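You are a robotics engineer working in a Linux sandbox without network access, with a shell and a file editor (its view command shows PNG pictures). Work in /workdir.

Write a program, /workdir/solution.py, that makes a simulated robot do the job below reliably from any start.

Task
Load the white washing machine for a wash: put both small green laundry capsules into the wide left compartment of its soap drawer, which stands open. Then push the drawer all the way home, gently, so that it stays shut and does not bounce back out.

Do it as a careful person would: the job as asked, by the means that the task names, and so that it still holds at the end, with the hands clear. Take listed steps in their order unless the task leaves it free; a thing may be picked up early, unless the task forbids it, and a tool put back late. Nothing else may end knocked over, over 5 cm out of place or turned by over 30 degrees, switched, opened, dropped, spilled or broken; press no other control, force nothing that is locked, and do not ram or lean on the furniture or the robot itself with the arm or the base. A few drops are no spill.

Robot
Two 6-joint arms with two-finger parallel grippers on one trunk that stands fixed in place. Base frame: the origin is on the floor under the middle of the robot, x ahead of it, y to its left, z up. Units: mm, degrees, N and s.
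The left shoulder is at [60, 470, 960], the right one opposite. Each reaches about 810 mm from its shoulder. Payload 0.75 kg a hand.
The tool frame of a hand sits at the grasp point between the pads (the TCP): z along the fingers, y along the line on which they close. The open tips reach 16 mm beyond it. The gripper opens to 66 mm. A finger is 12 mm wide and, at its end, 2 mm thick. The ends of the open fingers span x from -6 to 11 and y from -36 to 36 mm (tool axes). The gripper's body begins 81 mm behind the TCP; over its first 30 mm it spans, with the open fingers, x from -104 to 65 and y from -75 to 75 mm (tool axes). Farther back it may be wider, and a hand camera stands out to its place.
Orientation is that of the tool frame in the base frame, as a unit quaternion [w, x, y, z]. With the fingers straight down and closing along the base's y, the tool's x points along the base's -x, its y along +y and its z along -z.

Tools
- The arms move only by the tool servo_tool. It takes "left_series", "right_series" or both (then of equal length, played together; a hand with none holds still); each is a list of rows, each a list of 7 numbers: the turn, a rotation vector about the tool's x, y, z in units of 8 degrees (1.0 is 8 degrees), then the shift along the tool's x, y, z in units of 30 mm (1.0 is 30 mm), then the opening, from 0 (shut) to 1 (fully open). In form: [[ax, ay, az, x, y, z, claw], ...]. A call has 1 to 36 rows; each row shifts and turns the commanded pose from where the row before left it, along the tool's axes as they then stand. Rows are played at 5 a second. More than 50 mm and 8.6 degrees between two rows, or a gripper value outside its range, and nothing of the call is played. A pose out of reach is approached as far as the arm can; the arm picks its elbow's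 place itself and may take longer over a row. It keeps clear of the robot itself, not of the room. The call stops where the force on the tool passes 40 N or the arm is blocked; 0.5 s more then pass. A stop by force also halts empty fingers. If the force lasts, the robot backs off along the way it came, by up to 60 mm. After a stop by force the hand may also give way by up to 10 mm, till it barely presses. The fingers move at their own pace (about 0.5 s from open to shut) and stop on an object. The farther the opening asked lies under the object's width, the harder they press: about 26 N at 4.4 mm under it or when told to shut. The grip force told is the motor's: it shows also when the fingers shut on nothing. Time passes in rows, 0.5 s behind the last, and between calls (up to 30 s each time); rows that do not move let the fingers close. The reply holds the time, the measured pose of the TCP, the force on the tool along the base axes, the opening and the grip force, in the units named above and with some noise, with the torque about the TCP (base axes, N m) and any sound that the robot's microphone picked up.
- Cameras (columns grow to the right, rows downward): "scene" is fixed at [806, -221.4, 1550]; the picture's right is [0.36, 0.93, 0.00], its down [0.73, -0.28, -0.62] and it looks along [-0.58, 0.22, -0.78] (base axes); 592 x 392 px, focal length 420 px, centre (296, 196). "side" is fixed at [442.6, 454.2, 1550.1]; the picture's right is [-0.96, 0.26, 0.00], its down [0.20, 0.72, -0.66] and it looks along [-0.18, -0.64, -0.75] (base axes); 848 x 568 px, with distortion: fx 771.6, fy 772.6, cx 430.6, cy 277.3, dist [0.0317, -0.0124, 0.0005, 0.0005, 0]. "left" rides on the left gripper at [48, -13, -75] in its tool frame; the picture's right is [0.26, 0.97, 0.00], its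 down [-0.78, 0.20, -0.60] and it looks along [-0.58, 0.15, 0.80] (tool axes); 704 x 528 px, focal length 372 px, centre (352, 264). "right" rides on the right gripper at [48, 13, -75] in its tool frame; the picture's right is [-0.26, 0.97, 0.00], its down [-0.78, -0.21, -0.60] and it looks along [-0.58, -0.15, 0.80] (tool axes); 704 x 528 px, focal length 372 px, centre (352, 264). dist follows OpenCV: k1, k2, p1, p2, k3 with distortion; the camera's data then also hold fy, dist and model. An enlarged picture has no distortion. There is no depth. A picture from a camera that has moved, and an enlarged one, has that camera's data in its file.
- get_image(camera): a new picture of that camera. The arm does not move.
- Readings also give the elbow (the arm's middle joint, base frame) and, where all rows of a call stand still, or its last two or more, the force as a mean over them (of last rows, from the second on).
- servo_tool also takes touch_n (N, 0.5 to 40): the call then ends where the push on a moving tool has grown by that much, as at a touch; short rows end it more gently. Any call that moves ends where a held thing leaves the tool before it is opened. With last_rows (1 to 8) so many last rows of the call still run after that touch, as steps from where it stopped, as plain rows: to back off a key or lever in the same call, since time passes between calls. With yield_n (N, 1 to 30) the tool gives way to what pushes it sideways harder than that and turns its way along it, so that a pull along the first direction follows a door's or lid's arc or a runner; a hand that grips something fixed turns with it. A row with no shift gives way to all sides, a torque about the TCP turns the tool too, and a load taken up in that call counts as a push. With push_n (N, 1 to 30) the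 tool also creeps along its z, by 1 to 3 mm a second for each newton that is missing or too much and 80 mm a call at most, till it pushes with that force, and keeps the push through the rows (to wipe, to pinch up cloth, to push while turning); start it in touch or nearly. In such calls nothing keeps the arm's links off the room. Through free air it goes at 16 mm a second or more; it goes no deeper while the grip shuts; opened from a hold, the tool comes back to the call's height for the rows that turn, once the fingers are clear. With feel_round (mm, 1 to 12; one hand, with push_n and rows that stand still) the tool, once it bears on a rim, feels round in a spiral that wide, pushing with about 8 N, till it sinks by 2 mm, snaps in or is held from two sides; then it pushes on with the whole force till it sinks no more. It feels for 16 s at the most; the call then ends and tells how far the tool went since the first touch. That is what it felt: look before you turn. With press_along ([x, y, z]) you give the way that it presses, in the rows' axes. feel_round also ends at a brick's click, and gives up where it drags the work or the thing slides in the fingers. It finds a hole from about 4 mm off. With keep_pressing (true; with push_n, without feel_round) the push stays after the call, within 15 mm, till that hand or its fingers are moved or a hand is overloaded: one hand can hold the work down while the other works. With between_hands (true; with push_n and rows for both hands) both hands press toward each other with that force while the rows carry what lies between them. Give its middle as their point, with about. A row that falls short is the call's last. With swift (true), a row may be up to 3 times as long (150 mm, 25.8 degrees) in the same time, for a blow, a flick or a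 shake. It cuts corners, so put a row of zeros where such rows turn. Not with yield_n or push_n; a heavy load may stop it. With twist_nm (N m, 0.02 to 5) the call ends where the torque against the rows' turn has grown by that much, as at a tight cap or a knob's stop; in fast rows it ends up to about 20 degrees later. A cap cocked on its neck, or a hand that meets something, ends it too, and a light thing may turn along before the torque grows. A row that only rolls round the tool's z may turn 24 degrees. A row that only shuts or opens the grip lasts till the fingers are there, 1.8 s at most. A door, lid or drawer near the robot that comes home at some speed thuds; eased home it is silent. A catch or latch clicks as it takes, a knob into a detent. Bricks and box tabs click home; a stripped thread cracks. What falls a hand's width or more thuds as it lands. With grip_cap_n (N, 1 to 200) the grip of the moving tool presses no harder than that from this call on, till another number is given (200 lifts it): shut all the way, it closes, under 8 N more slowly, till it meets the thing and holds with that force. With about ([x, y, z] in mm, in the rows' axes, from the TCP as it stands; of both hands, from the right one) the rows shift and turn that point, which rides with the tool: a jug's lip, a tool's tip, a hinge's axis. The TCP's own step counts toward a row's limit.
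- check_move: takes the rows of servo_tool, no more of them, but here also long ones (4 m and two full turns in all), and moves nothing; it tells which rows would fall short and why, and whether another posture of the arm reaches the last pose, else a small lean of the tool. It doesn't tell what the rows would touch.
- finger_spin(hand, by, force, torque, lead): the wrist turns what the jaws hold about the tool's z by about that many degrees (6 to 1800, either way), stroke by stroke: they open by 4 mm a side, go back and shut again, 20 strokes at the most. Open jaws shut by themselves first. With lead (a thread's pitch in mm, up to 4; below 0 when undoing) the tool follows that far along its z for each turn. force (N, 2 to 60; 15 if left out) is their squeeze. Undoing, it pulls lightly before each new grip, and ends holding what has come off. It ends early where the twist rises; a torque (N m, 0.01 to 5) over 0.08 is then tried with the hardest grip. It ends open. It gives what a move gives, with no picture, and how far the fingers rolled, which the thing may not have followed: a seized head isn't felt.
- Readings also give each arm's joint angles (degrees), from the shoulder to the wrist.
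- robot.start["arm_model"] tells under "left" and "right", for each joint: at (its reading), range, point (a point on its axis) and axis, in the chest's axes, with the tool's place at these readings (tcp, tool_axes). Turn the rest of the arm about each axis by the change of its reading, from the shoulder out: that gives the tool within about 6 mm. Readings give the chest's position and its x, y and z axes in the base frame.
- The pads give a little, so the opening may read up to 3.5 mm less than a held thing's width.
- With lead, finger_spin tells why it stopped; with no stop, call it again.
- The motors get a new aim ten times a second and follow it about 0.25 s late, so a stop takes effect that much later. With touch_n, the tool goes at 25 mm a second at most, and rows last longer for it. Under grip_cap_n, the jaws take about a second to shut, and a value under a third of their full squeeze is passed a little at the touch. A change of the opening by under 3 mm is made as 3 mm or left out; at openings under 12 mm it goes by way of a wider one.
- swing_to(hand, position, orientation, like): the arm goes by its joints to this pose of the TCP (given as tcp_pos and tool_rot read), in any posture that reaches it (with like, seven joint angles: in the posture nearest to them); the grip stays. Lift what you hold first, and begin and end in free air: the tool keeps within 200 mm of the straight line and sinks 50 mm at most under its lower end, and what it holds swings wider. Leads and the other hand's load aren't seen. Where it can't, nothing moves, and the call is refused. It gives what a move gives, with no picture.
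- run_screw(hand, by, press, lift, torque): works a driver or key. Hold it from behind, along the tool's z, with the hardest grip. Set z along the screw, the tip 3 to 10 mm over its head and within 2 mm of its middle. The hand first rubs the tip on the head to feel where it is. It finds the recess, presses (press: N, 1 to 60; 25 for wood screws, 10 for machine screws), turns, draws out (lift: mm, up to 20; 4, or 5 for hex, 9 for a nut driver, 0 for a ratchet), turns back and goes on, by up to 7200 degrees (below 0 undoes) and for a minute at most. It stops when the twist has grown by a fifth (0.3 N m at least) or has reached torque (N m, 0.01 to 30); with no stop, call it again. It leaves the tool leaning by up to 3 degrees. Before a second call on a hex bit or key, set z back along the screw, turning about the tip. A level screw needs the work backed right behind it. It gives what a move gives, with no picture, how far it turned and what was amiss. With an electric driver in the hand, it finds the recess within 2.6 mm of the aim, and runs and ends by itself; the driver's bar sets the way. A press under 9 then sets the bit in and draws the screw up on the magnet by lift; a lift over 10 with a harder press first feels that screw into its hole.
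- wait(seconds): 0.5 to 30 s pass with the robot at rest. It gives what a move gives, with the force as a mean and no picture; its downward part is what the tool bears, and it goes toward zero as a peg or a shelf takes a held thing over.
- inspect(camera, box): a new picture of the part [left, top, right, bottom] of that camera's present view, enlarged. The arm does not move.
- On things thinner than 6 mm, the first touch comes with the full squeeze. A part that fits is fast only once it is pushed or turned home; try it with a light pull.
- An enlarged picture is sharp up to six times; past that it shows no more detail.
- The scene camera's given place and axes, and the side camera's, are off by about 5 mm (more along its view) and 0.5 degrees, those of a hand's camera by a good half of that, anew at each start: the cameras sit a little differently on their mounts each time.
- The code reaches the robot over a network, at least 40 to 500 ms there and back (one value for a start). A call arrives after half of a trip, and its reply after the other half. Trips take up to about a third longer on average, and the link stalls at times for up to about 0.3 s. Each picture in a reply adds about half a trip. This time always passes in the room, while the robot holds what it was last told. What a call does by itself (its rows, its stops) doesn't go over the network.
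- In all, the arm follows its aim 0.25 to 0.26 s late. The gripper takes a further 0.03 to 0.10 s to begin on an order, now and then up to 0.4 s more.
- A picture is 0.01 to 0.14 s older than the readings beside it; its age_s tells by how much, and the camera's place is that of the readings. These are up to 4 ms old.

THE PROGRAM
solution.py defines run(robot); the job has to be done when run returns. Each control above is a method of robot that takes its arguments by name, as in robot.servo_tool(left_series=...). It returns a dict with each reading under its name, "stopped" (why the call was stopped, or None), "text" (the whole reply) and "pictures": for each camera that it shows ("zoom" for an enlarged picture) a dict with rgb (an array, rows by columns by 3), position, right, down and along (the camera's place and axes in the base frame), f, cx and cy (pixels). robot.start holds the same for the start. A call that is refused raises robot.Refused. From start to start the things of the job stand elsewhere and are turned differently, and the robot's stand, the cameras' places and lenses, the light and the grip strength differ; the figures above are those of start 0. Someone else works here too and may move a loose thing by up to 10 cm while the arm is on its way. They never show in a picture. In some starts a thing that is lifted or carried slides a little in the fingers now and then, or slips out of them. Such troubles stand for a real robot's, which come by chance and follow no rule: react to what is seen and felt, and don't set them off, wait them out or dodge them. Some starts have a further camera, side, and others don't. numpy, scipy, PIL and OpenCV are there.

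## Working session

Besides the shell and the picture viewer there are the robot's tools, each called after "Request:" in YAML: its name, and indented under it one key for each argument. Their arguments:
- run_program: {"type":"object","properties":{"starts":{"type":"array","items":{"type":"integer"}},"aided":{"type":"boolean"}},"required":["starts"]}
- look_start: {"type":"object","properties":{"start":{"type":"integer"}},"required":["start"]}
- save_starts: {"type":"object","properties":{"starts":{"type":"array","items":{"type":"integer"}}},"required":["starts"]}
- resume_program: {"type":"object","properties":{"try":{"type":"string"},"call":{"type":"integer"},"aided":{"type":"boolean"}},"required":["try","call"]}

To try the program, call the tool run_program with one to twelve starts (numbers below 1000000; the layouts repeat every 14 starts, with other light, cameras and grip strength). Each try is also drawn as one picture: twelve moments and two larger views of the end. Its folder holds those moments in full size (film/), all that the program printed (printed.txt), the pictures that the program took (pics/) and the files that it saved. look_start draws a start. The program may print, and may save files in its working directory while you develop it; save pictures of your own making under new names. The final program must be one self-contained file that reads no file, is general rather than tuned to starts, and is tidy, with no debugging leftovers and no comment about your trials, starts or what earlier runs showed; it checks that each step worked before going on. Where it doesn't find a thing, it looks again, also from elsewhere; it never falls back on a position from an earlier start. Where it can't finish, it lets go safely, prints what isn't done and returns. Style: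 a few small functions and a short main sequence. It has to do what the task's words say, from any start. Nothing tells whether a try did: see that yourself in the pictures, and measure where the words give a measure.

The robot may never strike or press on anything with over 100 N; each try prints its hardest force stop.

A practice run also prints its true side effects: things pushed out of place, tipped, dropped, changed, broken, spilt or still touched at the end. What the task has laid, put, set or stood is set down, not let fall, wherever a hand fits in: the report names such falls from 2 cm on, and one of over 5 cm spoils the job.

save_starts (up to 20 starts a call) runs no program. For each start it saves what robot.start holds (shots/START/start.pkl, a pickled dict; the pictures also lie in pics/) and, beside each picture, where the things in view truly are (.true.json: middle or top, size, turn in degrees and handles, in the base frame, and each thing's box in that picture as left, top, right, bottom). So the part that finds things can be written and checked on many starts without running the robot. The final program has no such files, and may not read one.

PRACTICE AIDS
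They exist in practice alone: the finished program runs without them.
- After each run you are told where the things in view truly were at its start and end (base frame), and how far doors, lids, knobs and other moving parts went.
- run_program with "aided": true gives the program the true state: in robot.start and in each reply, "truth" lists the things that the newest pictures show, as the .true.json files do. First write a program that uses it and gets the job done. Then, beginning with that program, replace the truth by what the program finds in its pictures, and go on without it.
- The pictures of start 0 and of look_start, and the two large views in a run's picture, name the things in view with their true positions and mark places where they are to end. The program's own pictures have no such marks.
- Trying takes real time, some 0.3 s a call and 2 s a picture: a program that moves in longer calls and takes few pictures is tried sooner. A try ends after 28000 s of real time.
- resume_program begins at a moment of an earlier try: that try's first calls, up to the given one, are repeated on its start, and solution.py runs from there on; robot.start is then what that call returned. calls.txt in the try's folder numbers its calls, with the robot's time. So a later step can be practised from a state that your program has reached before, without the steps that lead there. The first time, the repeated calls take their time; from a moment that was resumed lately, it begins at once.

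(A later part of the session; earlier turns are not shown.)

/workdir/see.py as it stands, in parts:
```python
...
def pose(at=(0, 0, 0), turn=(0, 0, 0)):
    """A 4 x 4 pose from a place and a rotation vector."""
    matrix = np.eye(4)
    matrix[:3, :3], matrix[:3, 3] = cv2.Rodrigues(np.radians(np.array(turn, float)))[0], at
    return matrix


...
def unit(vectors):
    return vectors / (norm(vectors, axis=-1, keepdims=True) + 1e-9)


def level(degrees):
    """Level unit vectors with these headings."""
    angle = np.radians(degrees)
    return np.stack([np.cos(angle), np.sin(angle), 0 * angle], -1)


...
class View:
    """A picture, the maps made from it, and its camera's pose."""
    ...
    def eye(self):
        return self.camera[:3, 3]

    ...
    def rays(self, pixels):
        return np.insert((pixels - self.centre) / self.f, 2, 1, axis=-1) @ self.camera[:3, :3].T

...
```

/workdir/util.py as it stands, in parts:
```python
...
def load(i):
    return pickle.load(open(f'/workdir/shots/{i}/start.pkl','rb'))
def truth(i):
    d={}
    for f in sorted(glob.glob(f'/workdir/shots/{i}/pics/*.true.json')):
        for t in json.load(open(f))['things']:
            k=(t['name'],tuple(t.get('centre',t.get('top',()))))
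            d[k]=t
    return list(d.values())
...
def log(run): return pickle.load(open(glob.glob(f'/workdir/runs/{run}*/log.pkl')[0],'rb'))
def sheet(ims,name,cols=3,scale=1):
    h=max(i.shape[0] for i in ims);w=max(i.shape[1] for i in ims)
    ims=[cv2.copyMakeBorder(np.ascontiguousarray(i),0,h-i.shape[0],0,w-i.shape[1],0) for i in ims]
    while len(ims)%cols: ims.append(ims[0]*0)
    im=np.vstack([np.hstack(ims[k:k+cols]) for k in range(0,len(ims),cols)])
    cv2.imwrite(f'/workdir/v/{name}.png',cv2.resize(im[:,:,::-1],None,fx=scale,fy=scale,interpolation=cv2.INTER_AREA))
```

```bash
cd /workdir && cat util.py && cat kin.py && cat probe_lib.py && cat test_see.py
```

```text
import pickle, json, glob, os, numpy as np
def load(i):
    return pickle.load(open(f'/workdir/shots/{i}/start.pkl','rb'))
def truth(i):
    d={}
    for f in sorted(glob.glob(f'/workdir/shots/{i}/pics/*.true.json')):
        for t in json.load(open(f))['things']:
            k=(t['name'],tuple(t.get('centre',t.get('top',()))))
            d[k]=t
    return list(d.values())
import cv2
def proj(p,P):
    P=np.atleast_2d(np.asarray(P,float))-np.asarray(p['position'])
    z=P@np.asarray(p['along']); x=P@np.asarray(p['right'])/z; y=P@np.asarray(p['down'])/z
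    if 'dist' in p:
        k1,k2,p1,p2,k3=p['dist']; r=x*x+y*y; g=1+k1*r+k2*r*r+k3*r**3
        x,y=x*g+2*p1*x*y+p2*(r+2*x*x), y*g+p1*(r+2*y*y)+2*p2*x*y
    return np.c_[p['cx']+p['f']*x,p['cy']+p.get('fy',p['f'])*y]
def offset(i):
    for t in truth(i):
        if t['name']=='washing machine soap drawer':
            return np.array([t['handles'][0][0]-242,t['handles'][0][1]-10,0.])
def ray(p,uv):
    x=(uv[0]-p['cx'])/p['f']; y=(uv[1]-p['cy'])/p.get('fy',p['f'])
    d=np.asarray(p['along'])+x*np.asarray(p['right'])+y*np.asarray(p['down'])
    return d/np.linalg.norm(d)
def tri(rays):
    A=np.zeros((3,3));b=np.zeros(3)
    for o,d in rays:
        M=np.eye(3)-np.outer(d,d);A+=M;b+=M@o
    P=np.linalg.solve(A,b)
    return P,[round(float(np.linalg.norm(np.cross(P-o,d))),1) for o,d in rays]
from scipy.spatial.transform import Rotation as Rot
def qR(q): return Rot.from_quat([q[1],q[2],q[3],q[0]]).as_matrix()
def log(run): return pickle.load(open(glob.glob(f'/workdir/runs/{run}*/log.pkl')[0],'rb'))
def sheet(ims,name,cols=3,scale=1):
    h=max(i.shape[0] for i in ims);w=max(i.shape[1] for i in ims)
    ims=[cv2.copyMakeBorder(np.ascontiguousarray(i),0,h-i.shape[0],0,w-i.shape[1],0) for i in ims]
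    while len(ims)%cols: ims.append(ims[0]*0)
    im=np.vstack([np.hstack(ims[k:k+cols]) for k in range(0,len(ims),cols)])
    cv2.imwrite(f'/workdir/v/{name}.png',cv2.resize(im[:,:,::-1],None,fx=scale,fy=scale,interpolation=cv2.INTER_AREA))
from util import *
np.set_printoptions(precision=2,suppress=True,linewidth=200)
J6=[0,1,3,4,5,6]
class Kin:
    def __init__(s,start,h):
        m=start['arm_model'][h];s.at=np.array(m['at'])[J6];s.ax=np.array(m['axis'])[J6];s.pt=np.array(m['point'])[J6]+start['chest position']
        s.p=np.array(m['tcp'])+start['chest position'];s.R=Rot.from_matrix(np.array(m['tool_axes']).T).as_matrix()
    def fk(s,q):
        R=np.eye(3);t=np.zeros(3);A=[];P=[]
        for a,p,d in zip(s.ax,s.pt,np.radians(q-s.at)):
            A.append(R@a);P.append(R@p+t);r=Rot.from_rotvec(a*d).as_matrix();t=t+R@(p-r@p);R=R@r
        p=R@s.p+t;A=np.array(A);return p,R@s.R,np.vstack([np.cross(A,p-np.array(P)).T,A.T])
    def ik(s,p,R,q):
        q=np.array(q,float)
        for i in range(30):
            p0,R0,J=s.fk(q);e=np.r_[p-p0,Rot.from_matrix(R@R0.T).as_rotvec()]
            q=q+np.clip(np.degrees(np.linalg.solve(J,e)),-15,15)
            if abs(e).max()<1e-5:break
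        return q
if __name__=='__main__':
  for run in ('005_start11','005_start8'):
    s,L=log(run);h='left';k=Kin(s,h);q=np.array(s[h+'_joint angles'])[J6]
    pc=np.array(s[h+'_tcp_pos'])+[2,-2,4];Rc=np.diag([-1.,1,-1]);qp=q;print(run,s[h+'_tcp_pos'])
    for n,(t,hh,rows,r) in enumerate(L):
        if hh!=h or rows is None: continue
        for w in rows:
            pc=pc+Rc@np.array(w[3:6])*30;Rc=Rc@Rot.from_rotvec(np.array(w[:3])*8,degrees=True).as_matrix()
        q=np.array(r[h+'_joint angles'])[J6];p,R,J=k.fk(q);qm=k.ik(np.array(r[h+'_tcp_pos']),qR(r[h+'_tool_rot']),q)
        qc=k.ik(pc,Rc,q);J[:3]/=1000;tau=J.T@np.r_[r[h+'_wrist_force'],r[h+'_wrist_torque']]
        if abs(qm-qp).max()>1.0: print('fk %.1f'%np.linalg.norm(p-r[h+'_tcp_pos']),'dq',np.round(qm-qp).astype(int),'lag',qc-qm,'tau',tau.round(1))
        qp=qm
import pickle, numpy as np
from scipy.spatial.transform import Rotation as Rot
np.set_printoptions(precision=1,suppress=True,linewidth=200)
def qR(q): return Rot.from_quat([q[1],q[2],q[3],q[0]]).as_matrix()
def ori(az,tilt=0,lean=0):
    return Rot.from_euler('ZYX',[az,180-tilt,0],degrees=True).as_matrix()@Rot.from_euler('x',lean,degrees=True).as_matrix()
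LOG=[]
class Bot:
    def __init__(s,robot):
        s.r=robot; s.last=robot.start; s.claw={'left':1,'right':1}
    def pose(s,h): return np.array(s.last[h+'_tcp_pos']),qR(s.last[h+'_tool_rot'])
    def rows(s,h,p,R,step=25,ang=6):
        p0,R0=s.pose(h); w=Rot.from_matrix(R0.T@R).as_rotvec(degrees=True); d=np.array(p)-p0
        n=int(max(1,np.ceil(np.linalg.norm(d)/step),np.ceil(np.linalg.norm(w)/ang)))
        out=[]
        for k in range(n):
            Rk=R0@Rot.from_rotvec(w*k/n,degrees=True).as_matrix()
            out.append([*map(float,w/n/8),*map(float,Rk.T@d/n/30),s.claw[h]])
        return out
    def call(s,h,rows,tag='',**kw):
        s.last=s.r.servo_tool(**{h+'_series':rows},**kw); LOG.append((tag,h,rows,s.last)); return s.last
    def go(s,h,p,R,n=1,step=25,ang=6,tag='',**kw):
        for i in range(n):
            r=s.call(h,s.rows(h,p,R,step,ang),tag,**kw); p1,R1=s.pose(h)
            print(tag,h,i,'t',r['time_s'],'err',p1-p,Rot.from_matrix(R1@R.T).as_rotvec(degrees=True),'F',r[h+'_wrist_force'],r['stopped'] or '')
    def pic(s,c,tag=''):
        r=s.r.get_image(camera=c); LOG.append(('pic '+tag,c,None,{**s.last,**r})); return r['pictures'][c]
def save(robot): pickle.dump((robot.start,LOG),open('log.pkl','wb'))
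import sys,time,util,numpy as np
from see import *
import see
np.set_printoptions(precision=1,suppress=True,linewidth=220)
O=np.array([448.7,47.9,0])
def one(i):
    s=util.load(i);t0=time.time();T=util.truth(i);o=O+util.offset(i);out=''
    for cams in (('scene',),('side',)):
        vs=[View(s['pictures'][c]) for c in cams];r=find_machine(vs)
        if r is None: out+=f' {cams[0]} NONE |';continue
        m,op=r;v=vs[0];v.camera,_,sup=align_fixed_view(v,m,op)
        out+=f' {cams[0]} {(m[:3,3]-o)[:2]} yaw {turn_of(m[:3,:3])[2]:.1f} op {op:.0f} sup {sup:.0f}'
        for c in find_capsules(v):
            t=min((t for t in T if t['name']=='laundry capsule'),key=lambda t:norm(t['centre']-o-c.centre))
            out+=f" {c.centre+o-t['centre']}{(c.yaw-t['yaw']+90)%180-90:.0f}/{c.certainty:.2f}"
        out+=' |'
    return f'{i}{out} {time.time()-t0:.0f}s'
if __name__=='__main__':
    from multiprocessing import Pool
    for r in Pool(2).imap(one,range(20)): print(r,flush=True)
```

View /workdir/start0/pics/000_side.png

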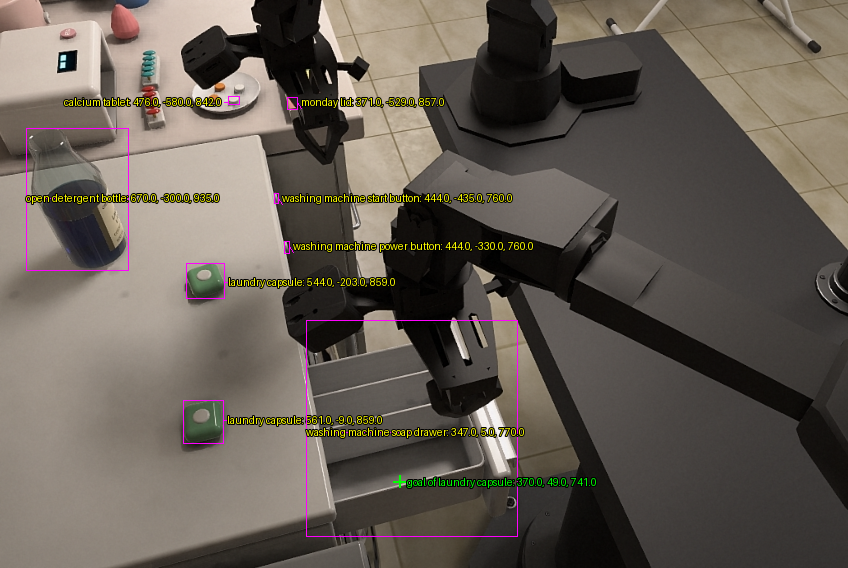

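View /workdir/start0/pics/000_scene.png

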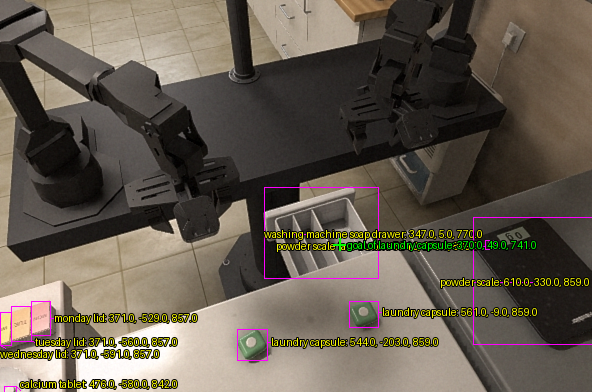

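```bash
cd /workdir && cat fing.py && cat caps.py && cat solution.py && ls runs runs/004_start0 runs/004_start0/pics v && python -c "
import util
for t in util.truth(0): print(t)
s=util.load(0); print(s.keys()); print(s['arm_model']); print({k:v for k,v in s['pictures']['left'].items() if k!='rgb'})
"
```

```text
from util import *
from scipy.optimize import least_squares
np.set_printoptions(precision=1,suppress=True,linewidth=200)
def intool(p,r,h):
    R=qR(r[h+'_tool_rot']);q=dict(p);q['position']=R.T@(p['position']-r[h+'_tcp_pos'])
    for k in('right','down','along'):q[k]=R.T@p[k]
    return q
s,L=log('004');P=[intool(r['pictures'][h],r,h) for t,h,rows,r in L if t.startswith('pic')]
a,b=P[4],P[2];print(a['position'],a['right'],a['down'],a['along'])
for n,u,v,sg in (('A-',(228,161),(282,175),-1),('B-',(227,193),(277,205),-1),('A+',(465,220),(419,209),1),('B+',(451,248),(408,237),1)):
    print(n,*tri([(a['position'],ray(a,u)),(b['position']+[0,sg*14,0],ray(b,v))]))
def pl(p,uv,ax,val):
    d=ray(p,uv);return p['position']+d*(val-p['position'][ax])/d[ax]
print(pl(a,(55,500),1,-33),pl(a,(500,520),1,33))
for z in(-20,-30):print(pl(a,(0,183),2,z),pl(a,(640,328),2,z))
def segs(m,o):
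    out=[]
    for sg in(-1,1):
        y=o/2
        A=[m[0],sg*(y+m[1]),m[2]];B=[m[3],sg*(y+m[4]),m[5]];C=[m[6],sg*(y+m[7]),-35];A2=[m[8],sg*(y+m[9]),12];D=[m[10],sg*(y+m[11]),-15]
        out+=[(A,B,8),(B,C,30),(A2,D,24)]
    P=np.vstack([np.array(a)+np.linspace(.1,.9,n)[:,None]*(np.array(b)-a) for a,b,n in out])
    D=np.vstack([[np.array(b)-a]*n for a,b,n in out]);return P,D/np.linalg.norm(D,axis=1)[:,None]
def xf(w,P,c): return Rot.from_rotvec(w[3:],degrees=True).apply(P-c)+c+w[:3]
def match(p,g,P,D,w,L):
    uv=proj(p,xf(w,P,p['position']));t=proj(p,xf(w,P+D,p['position']))-uv;t/=np.linalg.norm(t,axis=1)[:,None];n=np.c_[-t[:,1],t[:,0]];o=np.arange(-L,L+.1,.5)
    def prof(sh):
        X=uv[:,None]+(o[None]+sh)[...,None]*n[:,None]-.5
        return cv2.remap(g,X[...,0].astype('f4'),X[...,1].astype('f4'),1,borderMode=cv2.BORDER_REPLICATE)
    R=abs(prof(-1)-prof(1));j=(R*np.exp(-(o/L)**2)).argmax(1);r=R[np.arange(len(j)),j]
    return uv+o[j][:,None]*n,n,np.minimum(r/.3,1)*(uv[:,0]>3)*(uv[:,0]<700)*(uv[:,1]<524)
views=[]
for i in range(20):
    s=load(i)
    for h in('left','right'): views.append([(intool(s['pictures'][h],s,h),66)])
views.append([(p,o) for p,o in zip(P,[66,66,38,38,66,66])])
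G=[[cv2.GaussianBlur(np.log(p['rgb'].astype('f4').mean(2)+20),(0,0),1) for p,o in v] for v in views]
m0=np.array([8.5,0,16,-3.5,0,16,-21,0,10,3,18,14.]);m=m0.copy();W=np.zeros((len(views),6))
sig=np.array([2,2,2,.3,.3,.3])
for L in(25,20,14,10,7,5,4,4):
    Ms=[[match(p,g,*segs(m,o),w,L) for (p,o),g in zip(v,gg)] for v,gg,w in zip(views,G,W)]
    def rv(m,w,v,ms): return np.concatenate([((proj(p,xf(w,segs(m,o)[0],p['position']))-q)*n).sum(1)*wt for (p,o),(q,n,wt) in zip(v,ms)])
    for it in range(2):
        H=np.eye(12)/9;g=(m-m0)/9;keep=[]
        for w,v,ms in zip(W,views,Ms):
            r=rv(m,w,v,ms);k=1/np.sqrt(1+(r/(L/5))**2)/2
            Jm=np.array([(rv(m+np.eye(12)[j]*.01,w,v,ms)-r)/.01 for j in range(12)]).T*k[:,None];Jw=np.array([(rv(m,w+np.eye(6)[j]*.01,v,ms)-r)/.01 for j in range(6)]).T*k[:,None]
            A=np.linalg.inv(Jw.T@Jw+np.diag(sig**-2.));B=Jm.T@Jw;gw=Jw.T@(r*k)+w/sig**2;H+=Jm.T@Jm-B@A@B.T;g+=Jm.T@(r*k)-B@A@gw;keep.append((A,B,gw,np.median(abs(r))))
        d=-np.linalg.solve(H,g);m+=d
        for w,(A,B,gw,_) in zip(W,keep): w-=A@(gw+B.T@d)
    print(L,m,np.mean([k[3] for k in keep]).round(2))
print(W[0:40:2].mean(0),W[0:40:2].std(0),W[1:40:2].mean(0),W[1:40:2].std(0));print(W[0],W[-1])
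from util import *
from scipy.optimize import least_squares
np.set_printoptions(precision=2,suppress=True,linewidth=200)
ims=[]
for i in range(20):
    s=load(i)
    for c,p in s['pictures'].items():
        for t in json.load(open(f'shots/{i}/pics/000_{c}.true.json'))['things']:
            if t['name']=='laundry capsule' and 'box' in t:
                b=t['box'];u,v=(b[0]+b[2])//2,(b[1]+b[3])//2;r=int(max(b[2]-b[0],b[3]-b[1])*.7)+3
                im=cv2.getRectSubPix(p['rgb'],(2*r,2*r),(u,v));im=cv2.resize(im,(60,60))
                f=im.astype('f4');gr=(f[...,1]-np.maximum(f[...,0],f[...,2]))/(f[...,1]+20)
                ims.append(np.hstack([im,np.repeat(np.clip(gr*255/.3,0,255).astype('u1')[...,None],3,2)]))
print(len(ims));sheet(ims,'a',13)
import pickle, numpy as np
from scipy.spatial.transform import Rotation as Rot
np.set_printoptions(precision=1,suppress=True,linewidth=200)
def qR(q): return Rot.from_quat([q[1],q[2],q[3],q[0]]).as_matrix()
def ori(az,tilt=0,lean=0):
    return Rot.from_euler('ZYX',[az,180-tilt,0],degrees=True).as_matrix()@Rot.from_euler('x',lean,degrees=True).as_matrix()
LOG=[]
class Bot:
    def __init__(s,robot):
        s.r=robot; s.last=robot.start; s.claw={'left':1,'right':1}
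    def pose(s,h): return np.array(s.last[h+'_tcp_pos']),qR(s.last[h+'_tool_rot'])
    def rows(s,h,p,R,step=25,ang=6):
        p0,R0=s.pose(h); w=Rot.from_matrix(R0.T@R).as_rotvec(degrees=True); d=np.array(p)-p0
        n=int(max(1,np.ceil(np.linalg.norm(d)/step),np.ceil(np.linalg.norm(w)/ang)))
        out=[]
        for k in range(n):
            Rk=R0@Rot.from_rotvec(w*k/n,degrees=True).as_matrix()
            out.append([*map(float,w/n/8),*map(float,Rk.T@d/n/30),s.claw[h]])
        return out
    def call(s,h,rows,tag='',**kw):
        s.last=s.r.servo_tool(**{h+'_series':rows},**kw); LOG.append((tag,h,rows,s.last)); return s.last
    def go(s,h,p,R,n=1,step=25,ang=6,tag='',**kw):
        for i in range(n):
            r=s.call(h,s.rows(h,p,R,step,ang),tag,**kw); p1,R1=s.pose(h)
            print(tag,h,i,'t',r['time_s'],'err',p1-p,Rot.from_matrix(R1@R.T).as_rotvec(degrees=True),'F',r[h+'_wrist_force'],r['stopped'] or '')
    def pic(s,c,tag=''):
        r=s.r.get_image(camera=c); LOG.append(('pic '+tag,c,None,{**s.last,**r})); return r['pictures'][c]
def save(robot): pickle.dump((robot.start,LOG),open('log.pkl','wb'))
def run(robot):
    b=Bot(robot)
    T={t['name']:t for t in robot.start['truth']}
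    h=np.array(T['washing machine soap drawer']['handles'][0]); o=h-[242,10,751]
    b.go('right',[300,-380,1050],ori(20))
    def show(r,p,tag): print('   ',tag,r['time_s'],np.array(r['left_tcp_pos'])-p,r['left_joint angles'][:4])
    b.go('left',o+[365,49,1000],ori(-90),2)
    b.pic('left','h')
    for z,step,mode in ((860,25,'w'),(980,25,'w'),(860,25,'z'),(980,25,'z'),(860,10,'z'),(980,10,'z')):
        p=o+[365,49,z]; b.go('left',p,ori(-90),1,step,tag=f'{z} {step}')
        for k in range(2):
            b.last=robot.wait(seconds=.6) if mode=='w' else b.call('left',[[0,0,0,0,0,0,1]]*2)
            show(b.last,p,mode)
        if mode=='w': b.pic('left','h')
    b.go('left',o+[365,49,900],ori(-90),2); b.pic('left','h')
    p=o+[365,49,900]
    for d in ([0,0,-1],[0,0,-1],[0,0,-1],[0,0,-1],[0,0,2],[0,0,2],[0,0,2],[2,0,0],[2,0,0],[-2,0,0],[0,2,0],[0,2,0],[0,-2,0]):
        R=b.pose('left')[1]; b.call('left',[[0,0,0,*map(float,R.T@d/30),1]]); show(b.last,p,d)
    for p,R in (([400,49,950],ori(-60,0)),([380,49,950],ori(-20,0)),([380,49,950],ori(0,20)),([380,20,950],ori(-45,35)),([450,60,930],ori(-90,20)),([330,100,1000],ori(-60,10))):
        b.call('left',b.rows('left',o+p,R)); b.call('left',b.rows('left',o+p,R)); b.pic('left','h')
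    save(robot)
runs:
002_start12
002_start2
002_start7
003_start12
003_start2
004_start0
005_start11
005_start8

runs/004_start0:
calls.txt
film
film.png
log.pkl
pics
printed.txt
solution.py

runs/004_start0/pics:
000_left.json
000_left.png
000_right.json
000_right.png
000_scene.json
000_scene.png
000_side.json
000_side.png
007_left.json
007_left.png
011_left.json
011_left.png
016_left.json
016_left.png
022_left.json
022_left.png
027_left.json
027_left.png
031_left.json
031_left.png
032_scene.json
032_scene.png

v:
a.png
carve.png
scene_a.png
scene_b.png
side.png
z.png
{'name': 'laundry capsule', 'centre': [561.0, -9.0, 859.0], 'size': [42.0, 38.0, 18.0], 'yaw': 90.0, 'tilt': 0, 'foot_top_z': [850.0, 868.0], 'box': [183, 400, 223, 443]}
{'name': 'washing machine soap drawer inside', 'top': [370.0, 49.0, 741.0], 'size': [80.0, 150.0], 'yaw': -90.0}
{'name': 'laundry capsule', 'centre': [544.0, -203.0, 859.0], 'size': [42.0, 38.0, 18.0], 'yaw': 101.0, 'tilt': 0, 'foot_top_z': [850.0, 868.0], 'box': [186, 263, 224, 298]}
{'name': 'washing machine soap drawer', 'centre': [347.0, 5.0, 770.0], 'handles': [[242.0, 10.0, 751.0]], 'moves': 'slides', 'axis': [-1.0, 0.0, 0.0], 'now': 180.0, 'shut_open': [0.0, 200.0], 'box': [306, 320, 517, 536]}
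{'name': 'washing machine program dial', 'centre': [436.0, -175.0, 776.0], 'handles': [[434.0, -175.0, 776.0]], 'moves': 'turns', 'axis': [1.0, 0.0, 0.0], 'pivot': [446.0, -175.0, 776.0], 'now': 0.0, 'shut_open': [0.0, 315.0]}
{'name': 'washing machine power button', 'centre': [444.0, -330.0, 760.0], 'handles': [[442.0, -330.0, 760.0]], 'moves': 'slides', 'axis': [1.0, 0.0, 0.0], 'now': -0.0, 'shut_open': [0.0, 2.0], 'box': [284, 241, 289, 253]}
{'name': 'tumble dryer start button', 'centre': [424.0, 195.0, 760.0], 'handles': [[422.0, 195.0, 760.0]], 'moves': 'slides', 'axis': [1.0, 0.0, 0.0], 'now': -0.0, 'shut_open': [0.0, 2.0]}
{'name': 'powder scale tare button', 'centre': [524.0, 275.0, 869.0], 'handles': [[524.0, 275.0, 871.0]], 'moves': 'slides', 'axis': [0.0, 0.0, -1.0], 'now': -0.0, 'shut_open': [0.0, 2.0]}
{'name': 'open detergent bottle', 'centre': [670.0, -300.0, 935.0], 'size': [76.0, 72.0, 170.0], 'yaw': -90.0, 'tilt': 0, 'foot_top_z': [850.0, 1020.0], 'box': [26, 128, 128, 270]}
{'name': 'washing machine start button', 'centre': [444.0, -435.0, 760.0], 'handles': [[442.0, -435.0, 760.0]], 'moves': 'slides', 'axis': [1.0, 0.0, 0.0], 'now': -0.0, 'shut_open': [0.0, 2.0], 'box': [274, 193, 278, 203]}
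{'name': 'monday lid', 'centre': [371.0, -529.0, 857.0], 'handles': [[347.0, -529.0, 857.0]], 'moves': 'turns', 'axis': [0.0, 1.0, 0.0], 'pivot': [398.0, -529.0, 857.0], 'now': -0.0, 'shut_open': [0.0, 100.0], 'box': [287, 97, 297, 109]}
{'name': 'tumble dryer power button', 'centre': [424.0, 300.0, 760.0], 'handles': [[422.0, 300.0, 760.0]], 'moves': 'slides', 'axis': [1.0, 0.0, 0.0], 'now': -0.0, 'shut_open': [0.0, 2.0]}
{'name': 'tuesday lid', 'centre': [371.0, -560.0, 857.0], 'handles': [[347.0, -560.0, 857.0]], 'moves': 'turns', 'axis': [0.0, 1.0, 0.0], 'pivot': [398.0, -560.0, 857.0], 'now': -0.0, 'shut_open': [0.0, 100.0]}
{'name': 'powder scale', 'centre': [610.0, 330.0, 859.0], 'size': [170.0, 220.0, 18.0], 'yaw': -90.0, 'tilt': 0, 'foot_top_z': [850.0, 868.0]}
{'name': 'wednesday lid', 'centre': [371.0, -591.0, 857.0], 'handles': [[347.0, -591.0, 857.0]], 'moves': 'turns', 'axis': [0.0, 1.0, 0.0], 'pivot': [398.0, -591.0, 857.0], 'now': -0.0, 'shut_open': [0.0, 100.0]}
{'name': 'calcium tablet', 'centre': [476.0, -580.0, 842.0], 'size': [16.0, 16.0, 6.0], 'yaw': -90.0, 'tilt': 0, 'foot_top_z': [839.0, 845.0], 'box': [228, 96, 239, 104]}
dict_keys(['stopped', 'text', 'time_s', 'left_tcp_pos', 'left_tool_rot', 'left_wrist_force', 'left_wrist_torque', 'left_grip_width', 'left_gripper_force', 'left_joint angles', 'left_elbow', 'right_tcp_pos', 'right_tool_rot', 'right_wrist_force', 'right_wrist_torque', 'right_grip_width', 'right_gripper_force', 'right_joint angles', 'right_elbow', 'chest position', 'chest axes', 'pictures', 'arm_model'])
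{'left': {'at': [52.66, 20.63, 0.0, 69.72, 0.0, 90.46, 52.5], 'range': [[-175.0, 175.0], [-104.0, 70.0], [0.0, 0.0], [2.0, 178.0], [-175.0, 175.0], [-105.0, 126.0], [-175.0, 175.0]], 'point': [[60.0, 470.0, -48.0], [60.0, 470.0, 0.0], [60.0, 470.0, 0.0], [157.9, 341.6, 259.8], [279.2, 182.6, 258.5], [339.9, 103.1, 257.9], [339.0, 104.3, 153.2]], 'axis': [[0.0, 0.0, -1.0], [0.7951, 0.6065, 0.0], [0.0, 0.0, 0.0], [0.7951, 0.6065, 0.0], [-0.6065, 0.795, 0.0062], [0.7951, 0.6065, 0.0], [0.0086, -0.0114, 0.9999]], 'slides': [False, False, False, False, False, False, False], 'tcp': [338.2, 105.4, 58.2], 'tool_axes': [[-1.0, 0.002, 0.0079], [0.0021, 0.9999, 0.0113], [-0.0078, 0.0114, -0.9999]]}, 'right': {'at': [35.64, 9.16, 0.0, 86.07, 0.04, 85.44, 35.42], 'range': [[-175.0, 175.0], [-104.0, 70.0], [0.0, 0.0], [2.0, 178.0], [-175.0, 175.0], [-105.0, 126.0], [-175.0, 175.0]], 'point': [[60.0, -470.0, -48.1], [60.0, -470.0, 0.0], [60.0, -470.0, 0.0], [146.6, -407.9, 286.7], [308.5, -291.9, 268.5], [389.4, -233.8, 259.4], [388.4, -234.5, 154.6]], 'axis': [[0.0, 0.0, 1.0], [-0.5827, 0.8127, 0.0], [0.0, 0.0, 0.0], [-0.5827, 0.8127, 0.0], [0.8093, 0.5802, -0.0911], [-0.5826, 0.8128, 0.0007], [-0.0098, -0.0062, -0.9999]], 'slides': [False, False, False, False, False, False, False], 'tcp': [387.5, -235.1, 59.6], 'tool_axes': [[-1.0, -0.003, 0.0091], [-0.003, 1.0, -0.0061], [-0.009, -0.0062, -0.9999]]}}
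{'position': array([ 290.7,   92.5, 1092.4]), 'right': array([-0.2533,  0.9674,  0.0114]), 'down': array([0.7815, 0.1976, 0.5919]), 'along': array([ 0.5704,  0.1588, -0.8059]), 'f': 371.7, 'cx': 352.0, 'cy': 264.0, 'age_s': 0.031}
```

```bash
cd /workdir && python -c "
from util import *
s,L=log('004');ims=[r['pictures'][h]['rgb'] for t,h,rows,r in L if t.startswith('pic')]
for t,h,rows,r in L:
    if t.startswith('pic'): print(t,h,r.get('left_tcp_pos'),r.get('left_tool_rot'),r.get('left_grip_width'))
sheet(ims[:6],'a',3,.75)
"
```

```text
pic h1000 left [365.2, 48.5, 1001.2] [0.002, 0.71, 0.705, -0.001] 66.0
pic h930 left [364.5, 49.2, 927.2] [-0.002, 0.706, 0.708, 0.0] 66.0
pic h880 left [364.6, 49.3, 878.3] [0.0, 0.706, 0.708, 0.0] 38.0
pic h845 left [363.6, 48.2, 844.9] [-0.002, 0.708, 0.706, -0.002] 38.0
pic mid left [440.9, 49.7, 984.2] [0.17, 0.254, 0.951, -0.047] 66.0
pic cap left [511.4, 25.6, 928.6] [0.292, 0.247, 0.921, -0.077] 66.0
```

View /workdir/v/a.png

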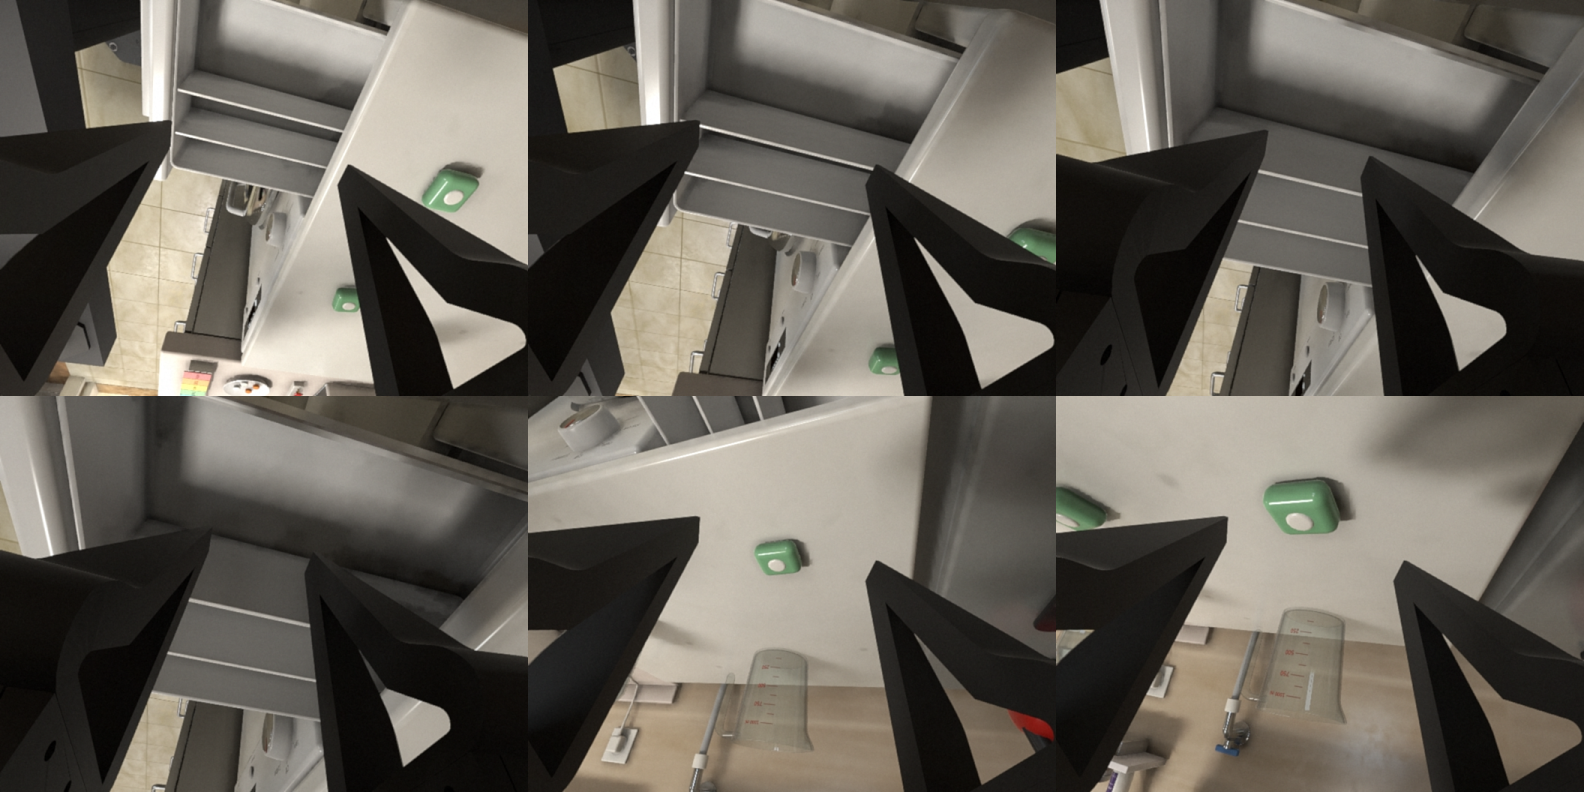

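```bash
cd /workdir && cat > t3.py <<'E'
import util,numpy as np,cv2
from see import *
s,L=util.log('004');P=[r['pictures'][h] for t,h,rows,r in L if t.startswith('pic')]
ims=[]
for p,(u,v,r) in ((P[5],(326,148,70)),(P[4],(333,214,45)),(P[0],(602,252,50))):
    V=View(p)
    ims.append(cv2.resize(p['rgb'][v-r:v+r,u-r:u+r],(420,420),interpolation=cv2.INTER_CUBIC))
    g=np.clip(V.green[v-r:v+r,u-r:u+r]*255/.4,0,255).astype('u1')
    ims.append(cv2.resize(np.dstack([g]*3),(420,420),interpolation=cv2.INTER_CUBIC))
util.sheet(ims[::2]+ims[1::2],'a',3)
E
python t3.py
```

```text
(no output)
```

View /workdir/v/a.png

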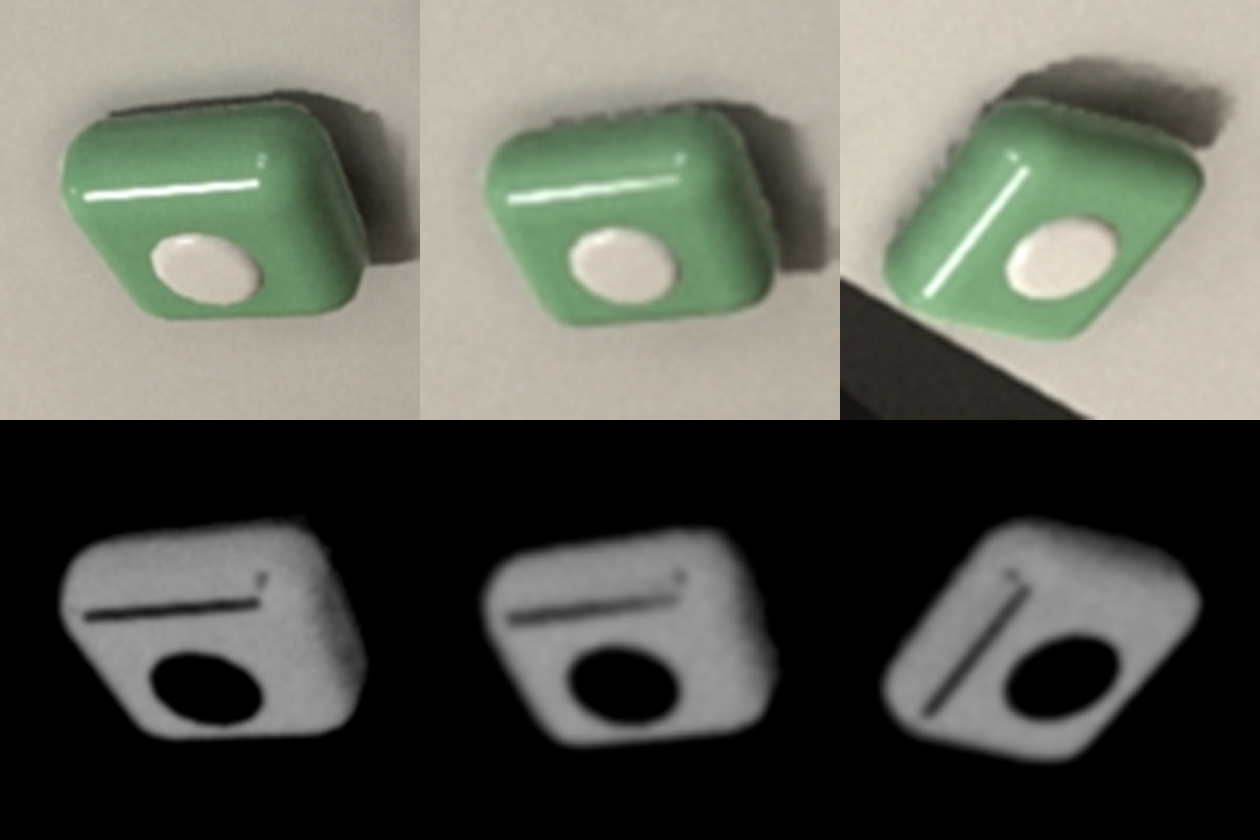

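```bash
cd /workdir && cat > t4.py <<'E'
import util,numpy as np,cv2
from see import *
from scipy.optimize import least_squares
np.set_printoptions(precision=2,suppress=True,linewidth=200)
s,L=util.log('004');P=[r['pictures'][h] for t,h,rows,r in L if t.startswith('pic')]
obs=[];ims=[]
for p,(u,v,r) in ((P[5],(326,148,70)),(P[4],(333,214,45)),(P[0],(602,252,50))):
    V=View(p)
    rr,g,b=cv2.split(cv2.GaussianBlur(p['rgb'].astype('f4'),(0,0),.8))
    G=(g-(rr+b)/2)/(g+12); G2=(g-np.maximum(rr,b))/(g+12)
    print(p['rgb'][v-r+5,u-r+5],p['rgb'][v,u+r//2],p['rgb'][v-r//6,u])
    big=cv2.resize(G2[v-r:v+r,u-r:u+r],None,fx=4,fy=4,interpolation=cv2.INTER_LINEAR)
    pts=(np.argwhere(big>.11)[:,::-1]+.5)/4-.5+[u-r,v-r]
    out=level(np.arange(0,360,5))[:,:2];t=pts[(pts@out.T).argmax(0)]
    n=unit(np.cross(V.rays(t+out@[[0,1],[-1,0]]),V.rays(t)))
    d=V.rays(np.array([u,v]));obs.append((V.eye,n,V.eye+d*(859-V.eye[2])/d[2]))
    ims.append(cv2.resize(np.dstack([np.clip(big*255/.4,0,255).astype('u1')]*3),(420,420)))
util.sheet(ims,'a',3)
def res(x,full=False):
    a,b,c,r=21,x[0],x[1],x[2];out=[]
    for k,(e,n,g) in enumerate(obs):
        w=x[3+6*k:9+6*k];R=pose(turn=w[3:]*[1,1,0])[:3,:3]@pose(turn=w[5]*Z)[:3,:3]
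        out.append(n@(g+w[:3]-e)+abs(n@R)@(np.array([a,b,c])-r)+r)
        if not full: out.append(w[3:5]/20)
    return out if full else np.concatenate(out)
for yaw in (0,90):
    x=np.r_[19,9,6.5,np.tile([0,0,0,0,0,yaw],3)];f=least_squares(res,x,loss='soft_l1',f_scale=.3);print(f.cost,f.x[:3],f.x[3:].reshape(3,6),[np.std(r) for r in res(f.x,True)])
E
python t4.py
```

```text
[192 186 174] [60 81 56] [123 160 121]
[199 193 180] [68 89 62] [165 195 160]
[214 207 193] [124 167 122] [124 165 120]
2.2276696252333235 [19.19  8.3   7.01] [[ 2.96  0.32  0.17 -3.45  9.16 -7.  ]
 [ 1.51 -0.05  1.35 -3.96 12.05 -5.98]
 [-1.39 -2.77  1.02 -4.48 12.96 -5.94]] [np.float64(0.1473193175865848), np.float64(0.14708382745017692), np.float64(0.11892883393214594)]
2.470636633626872 [21.92  9.08  7.48] [[ 14.73  -6.07  -9.23  -3.03   7.29  84.15]
 [ 19.3   -8.06 -15.23  -3.57   9.87  84.93]
 [ 18.05 -12.7  -19.11  -3.94  10.52  85.08]] [np.float64(0.15623002520748547), np.float64(0.1692068341943609), np.float64(0.12837857673168693)]
```

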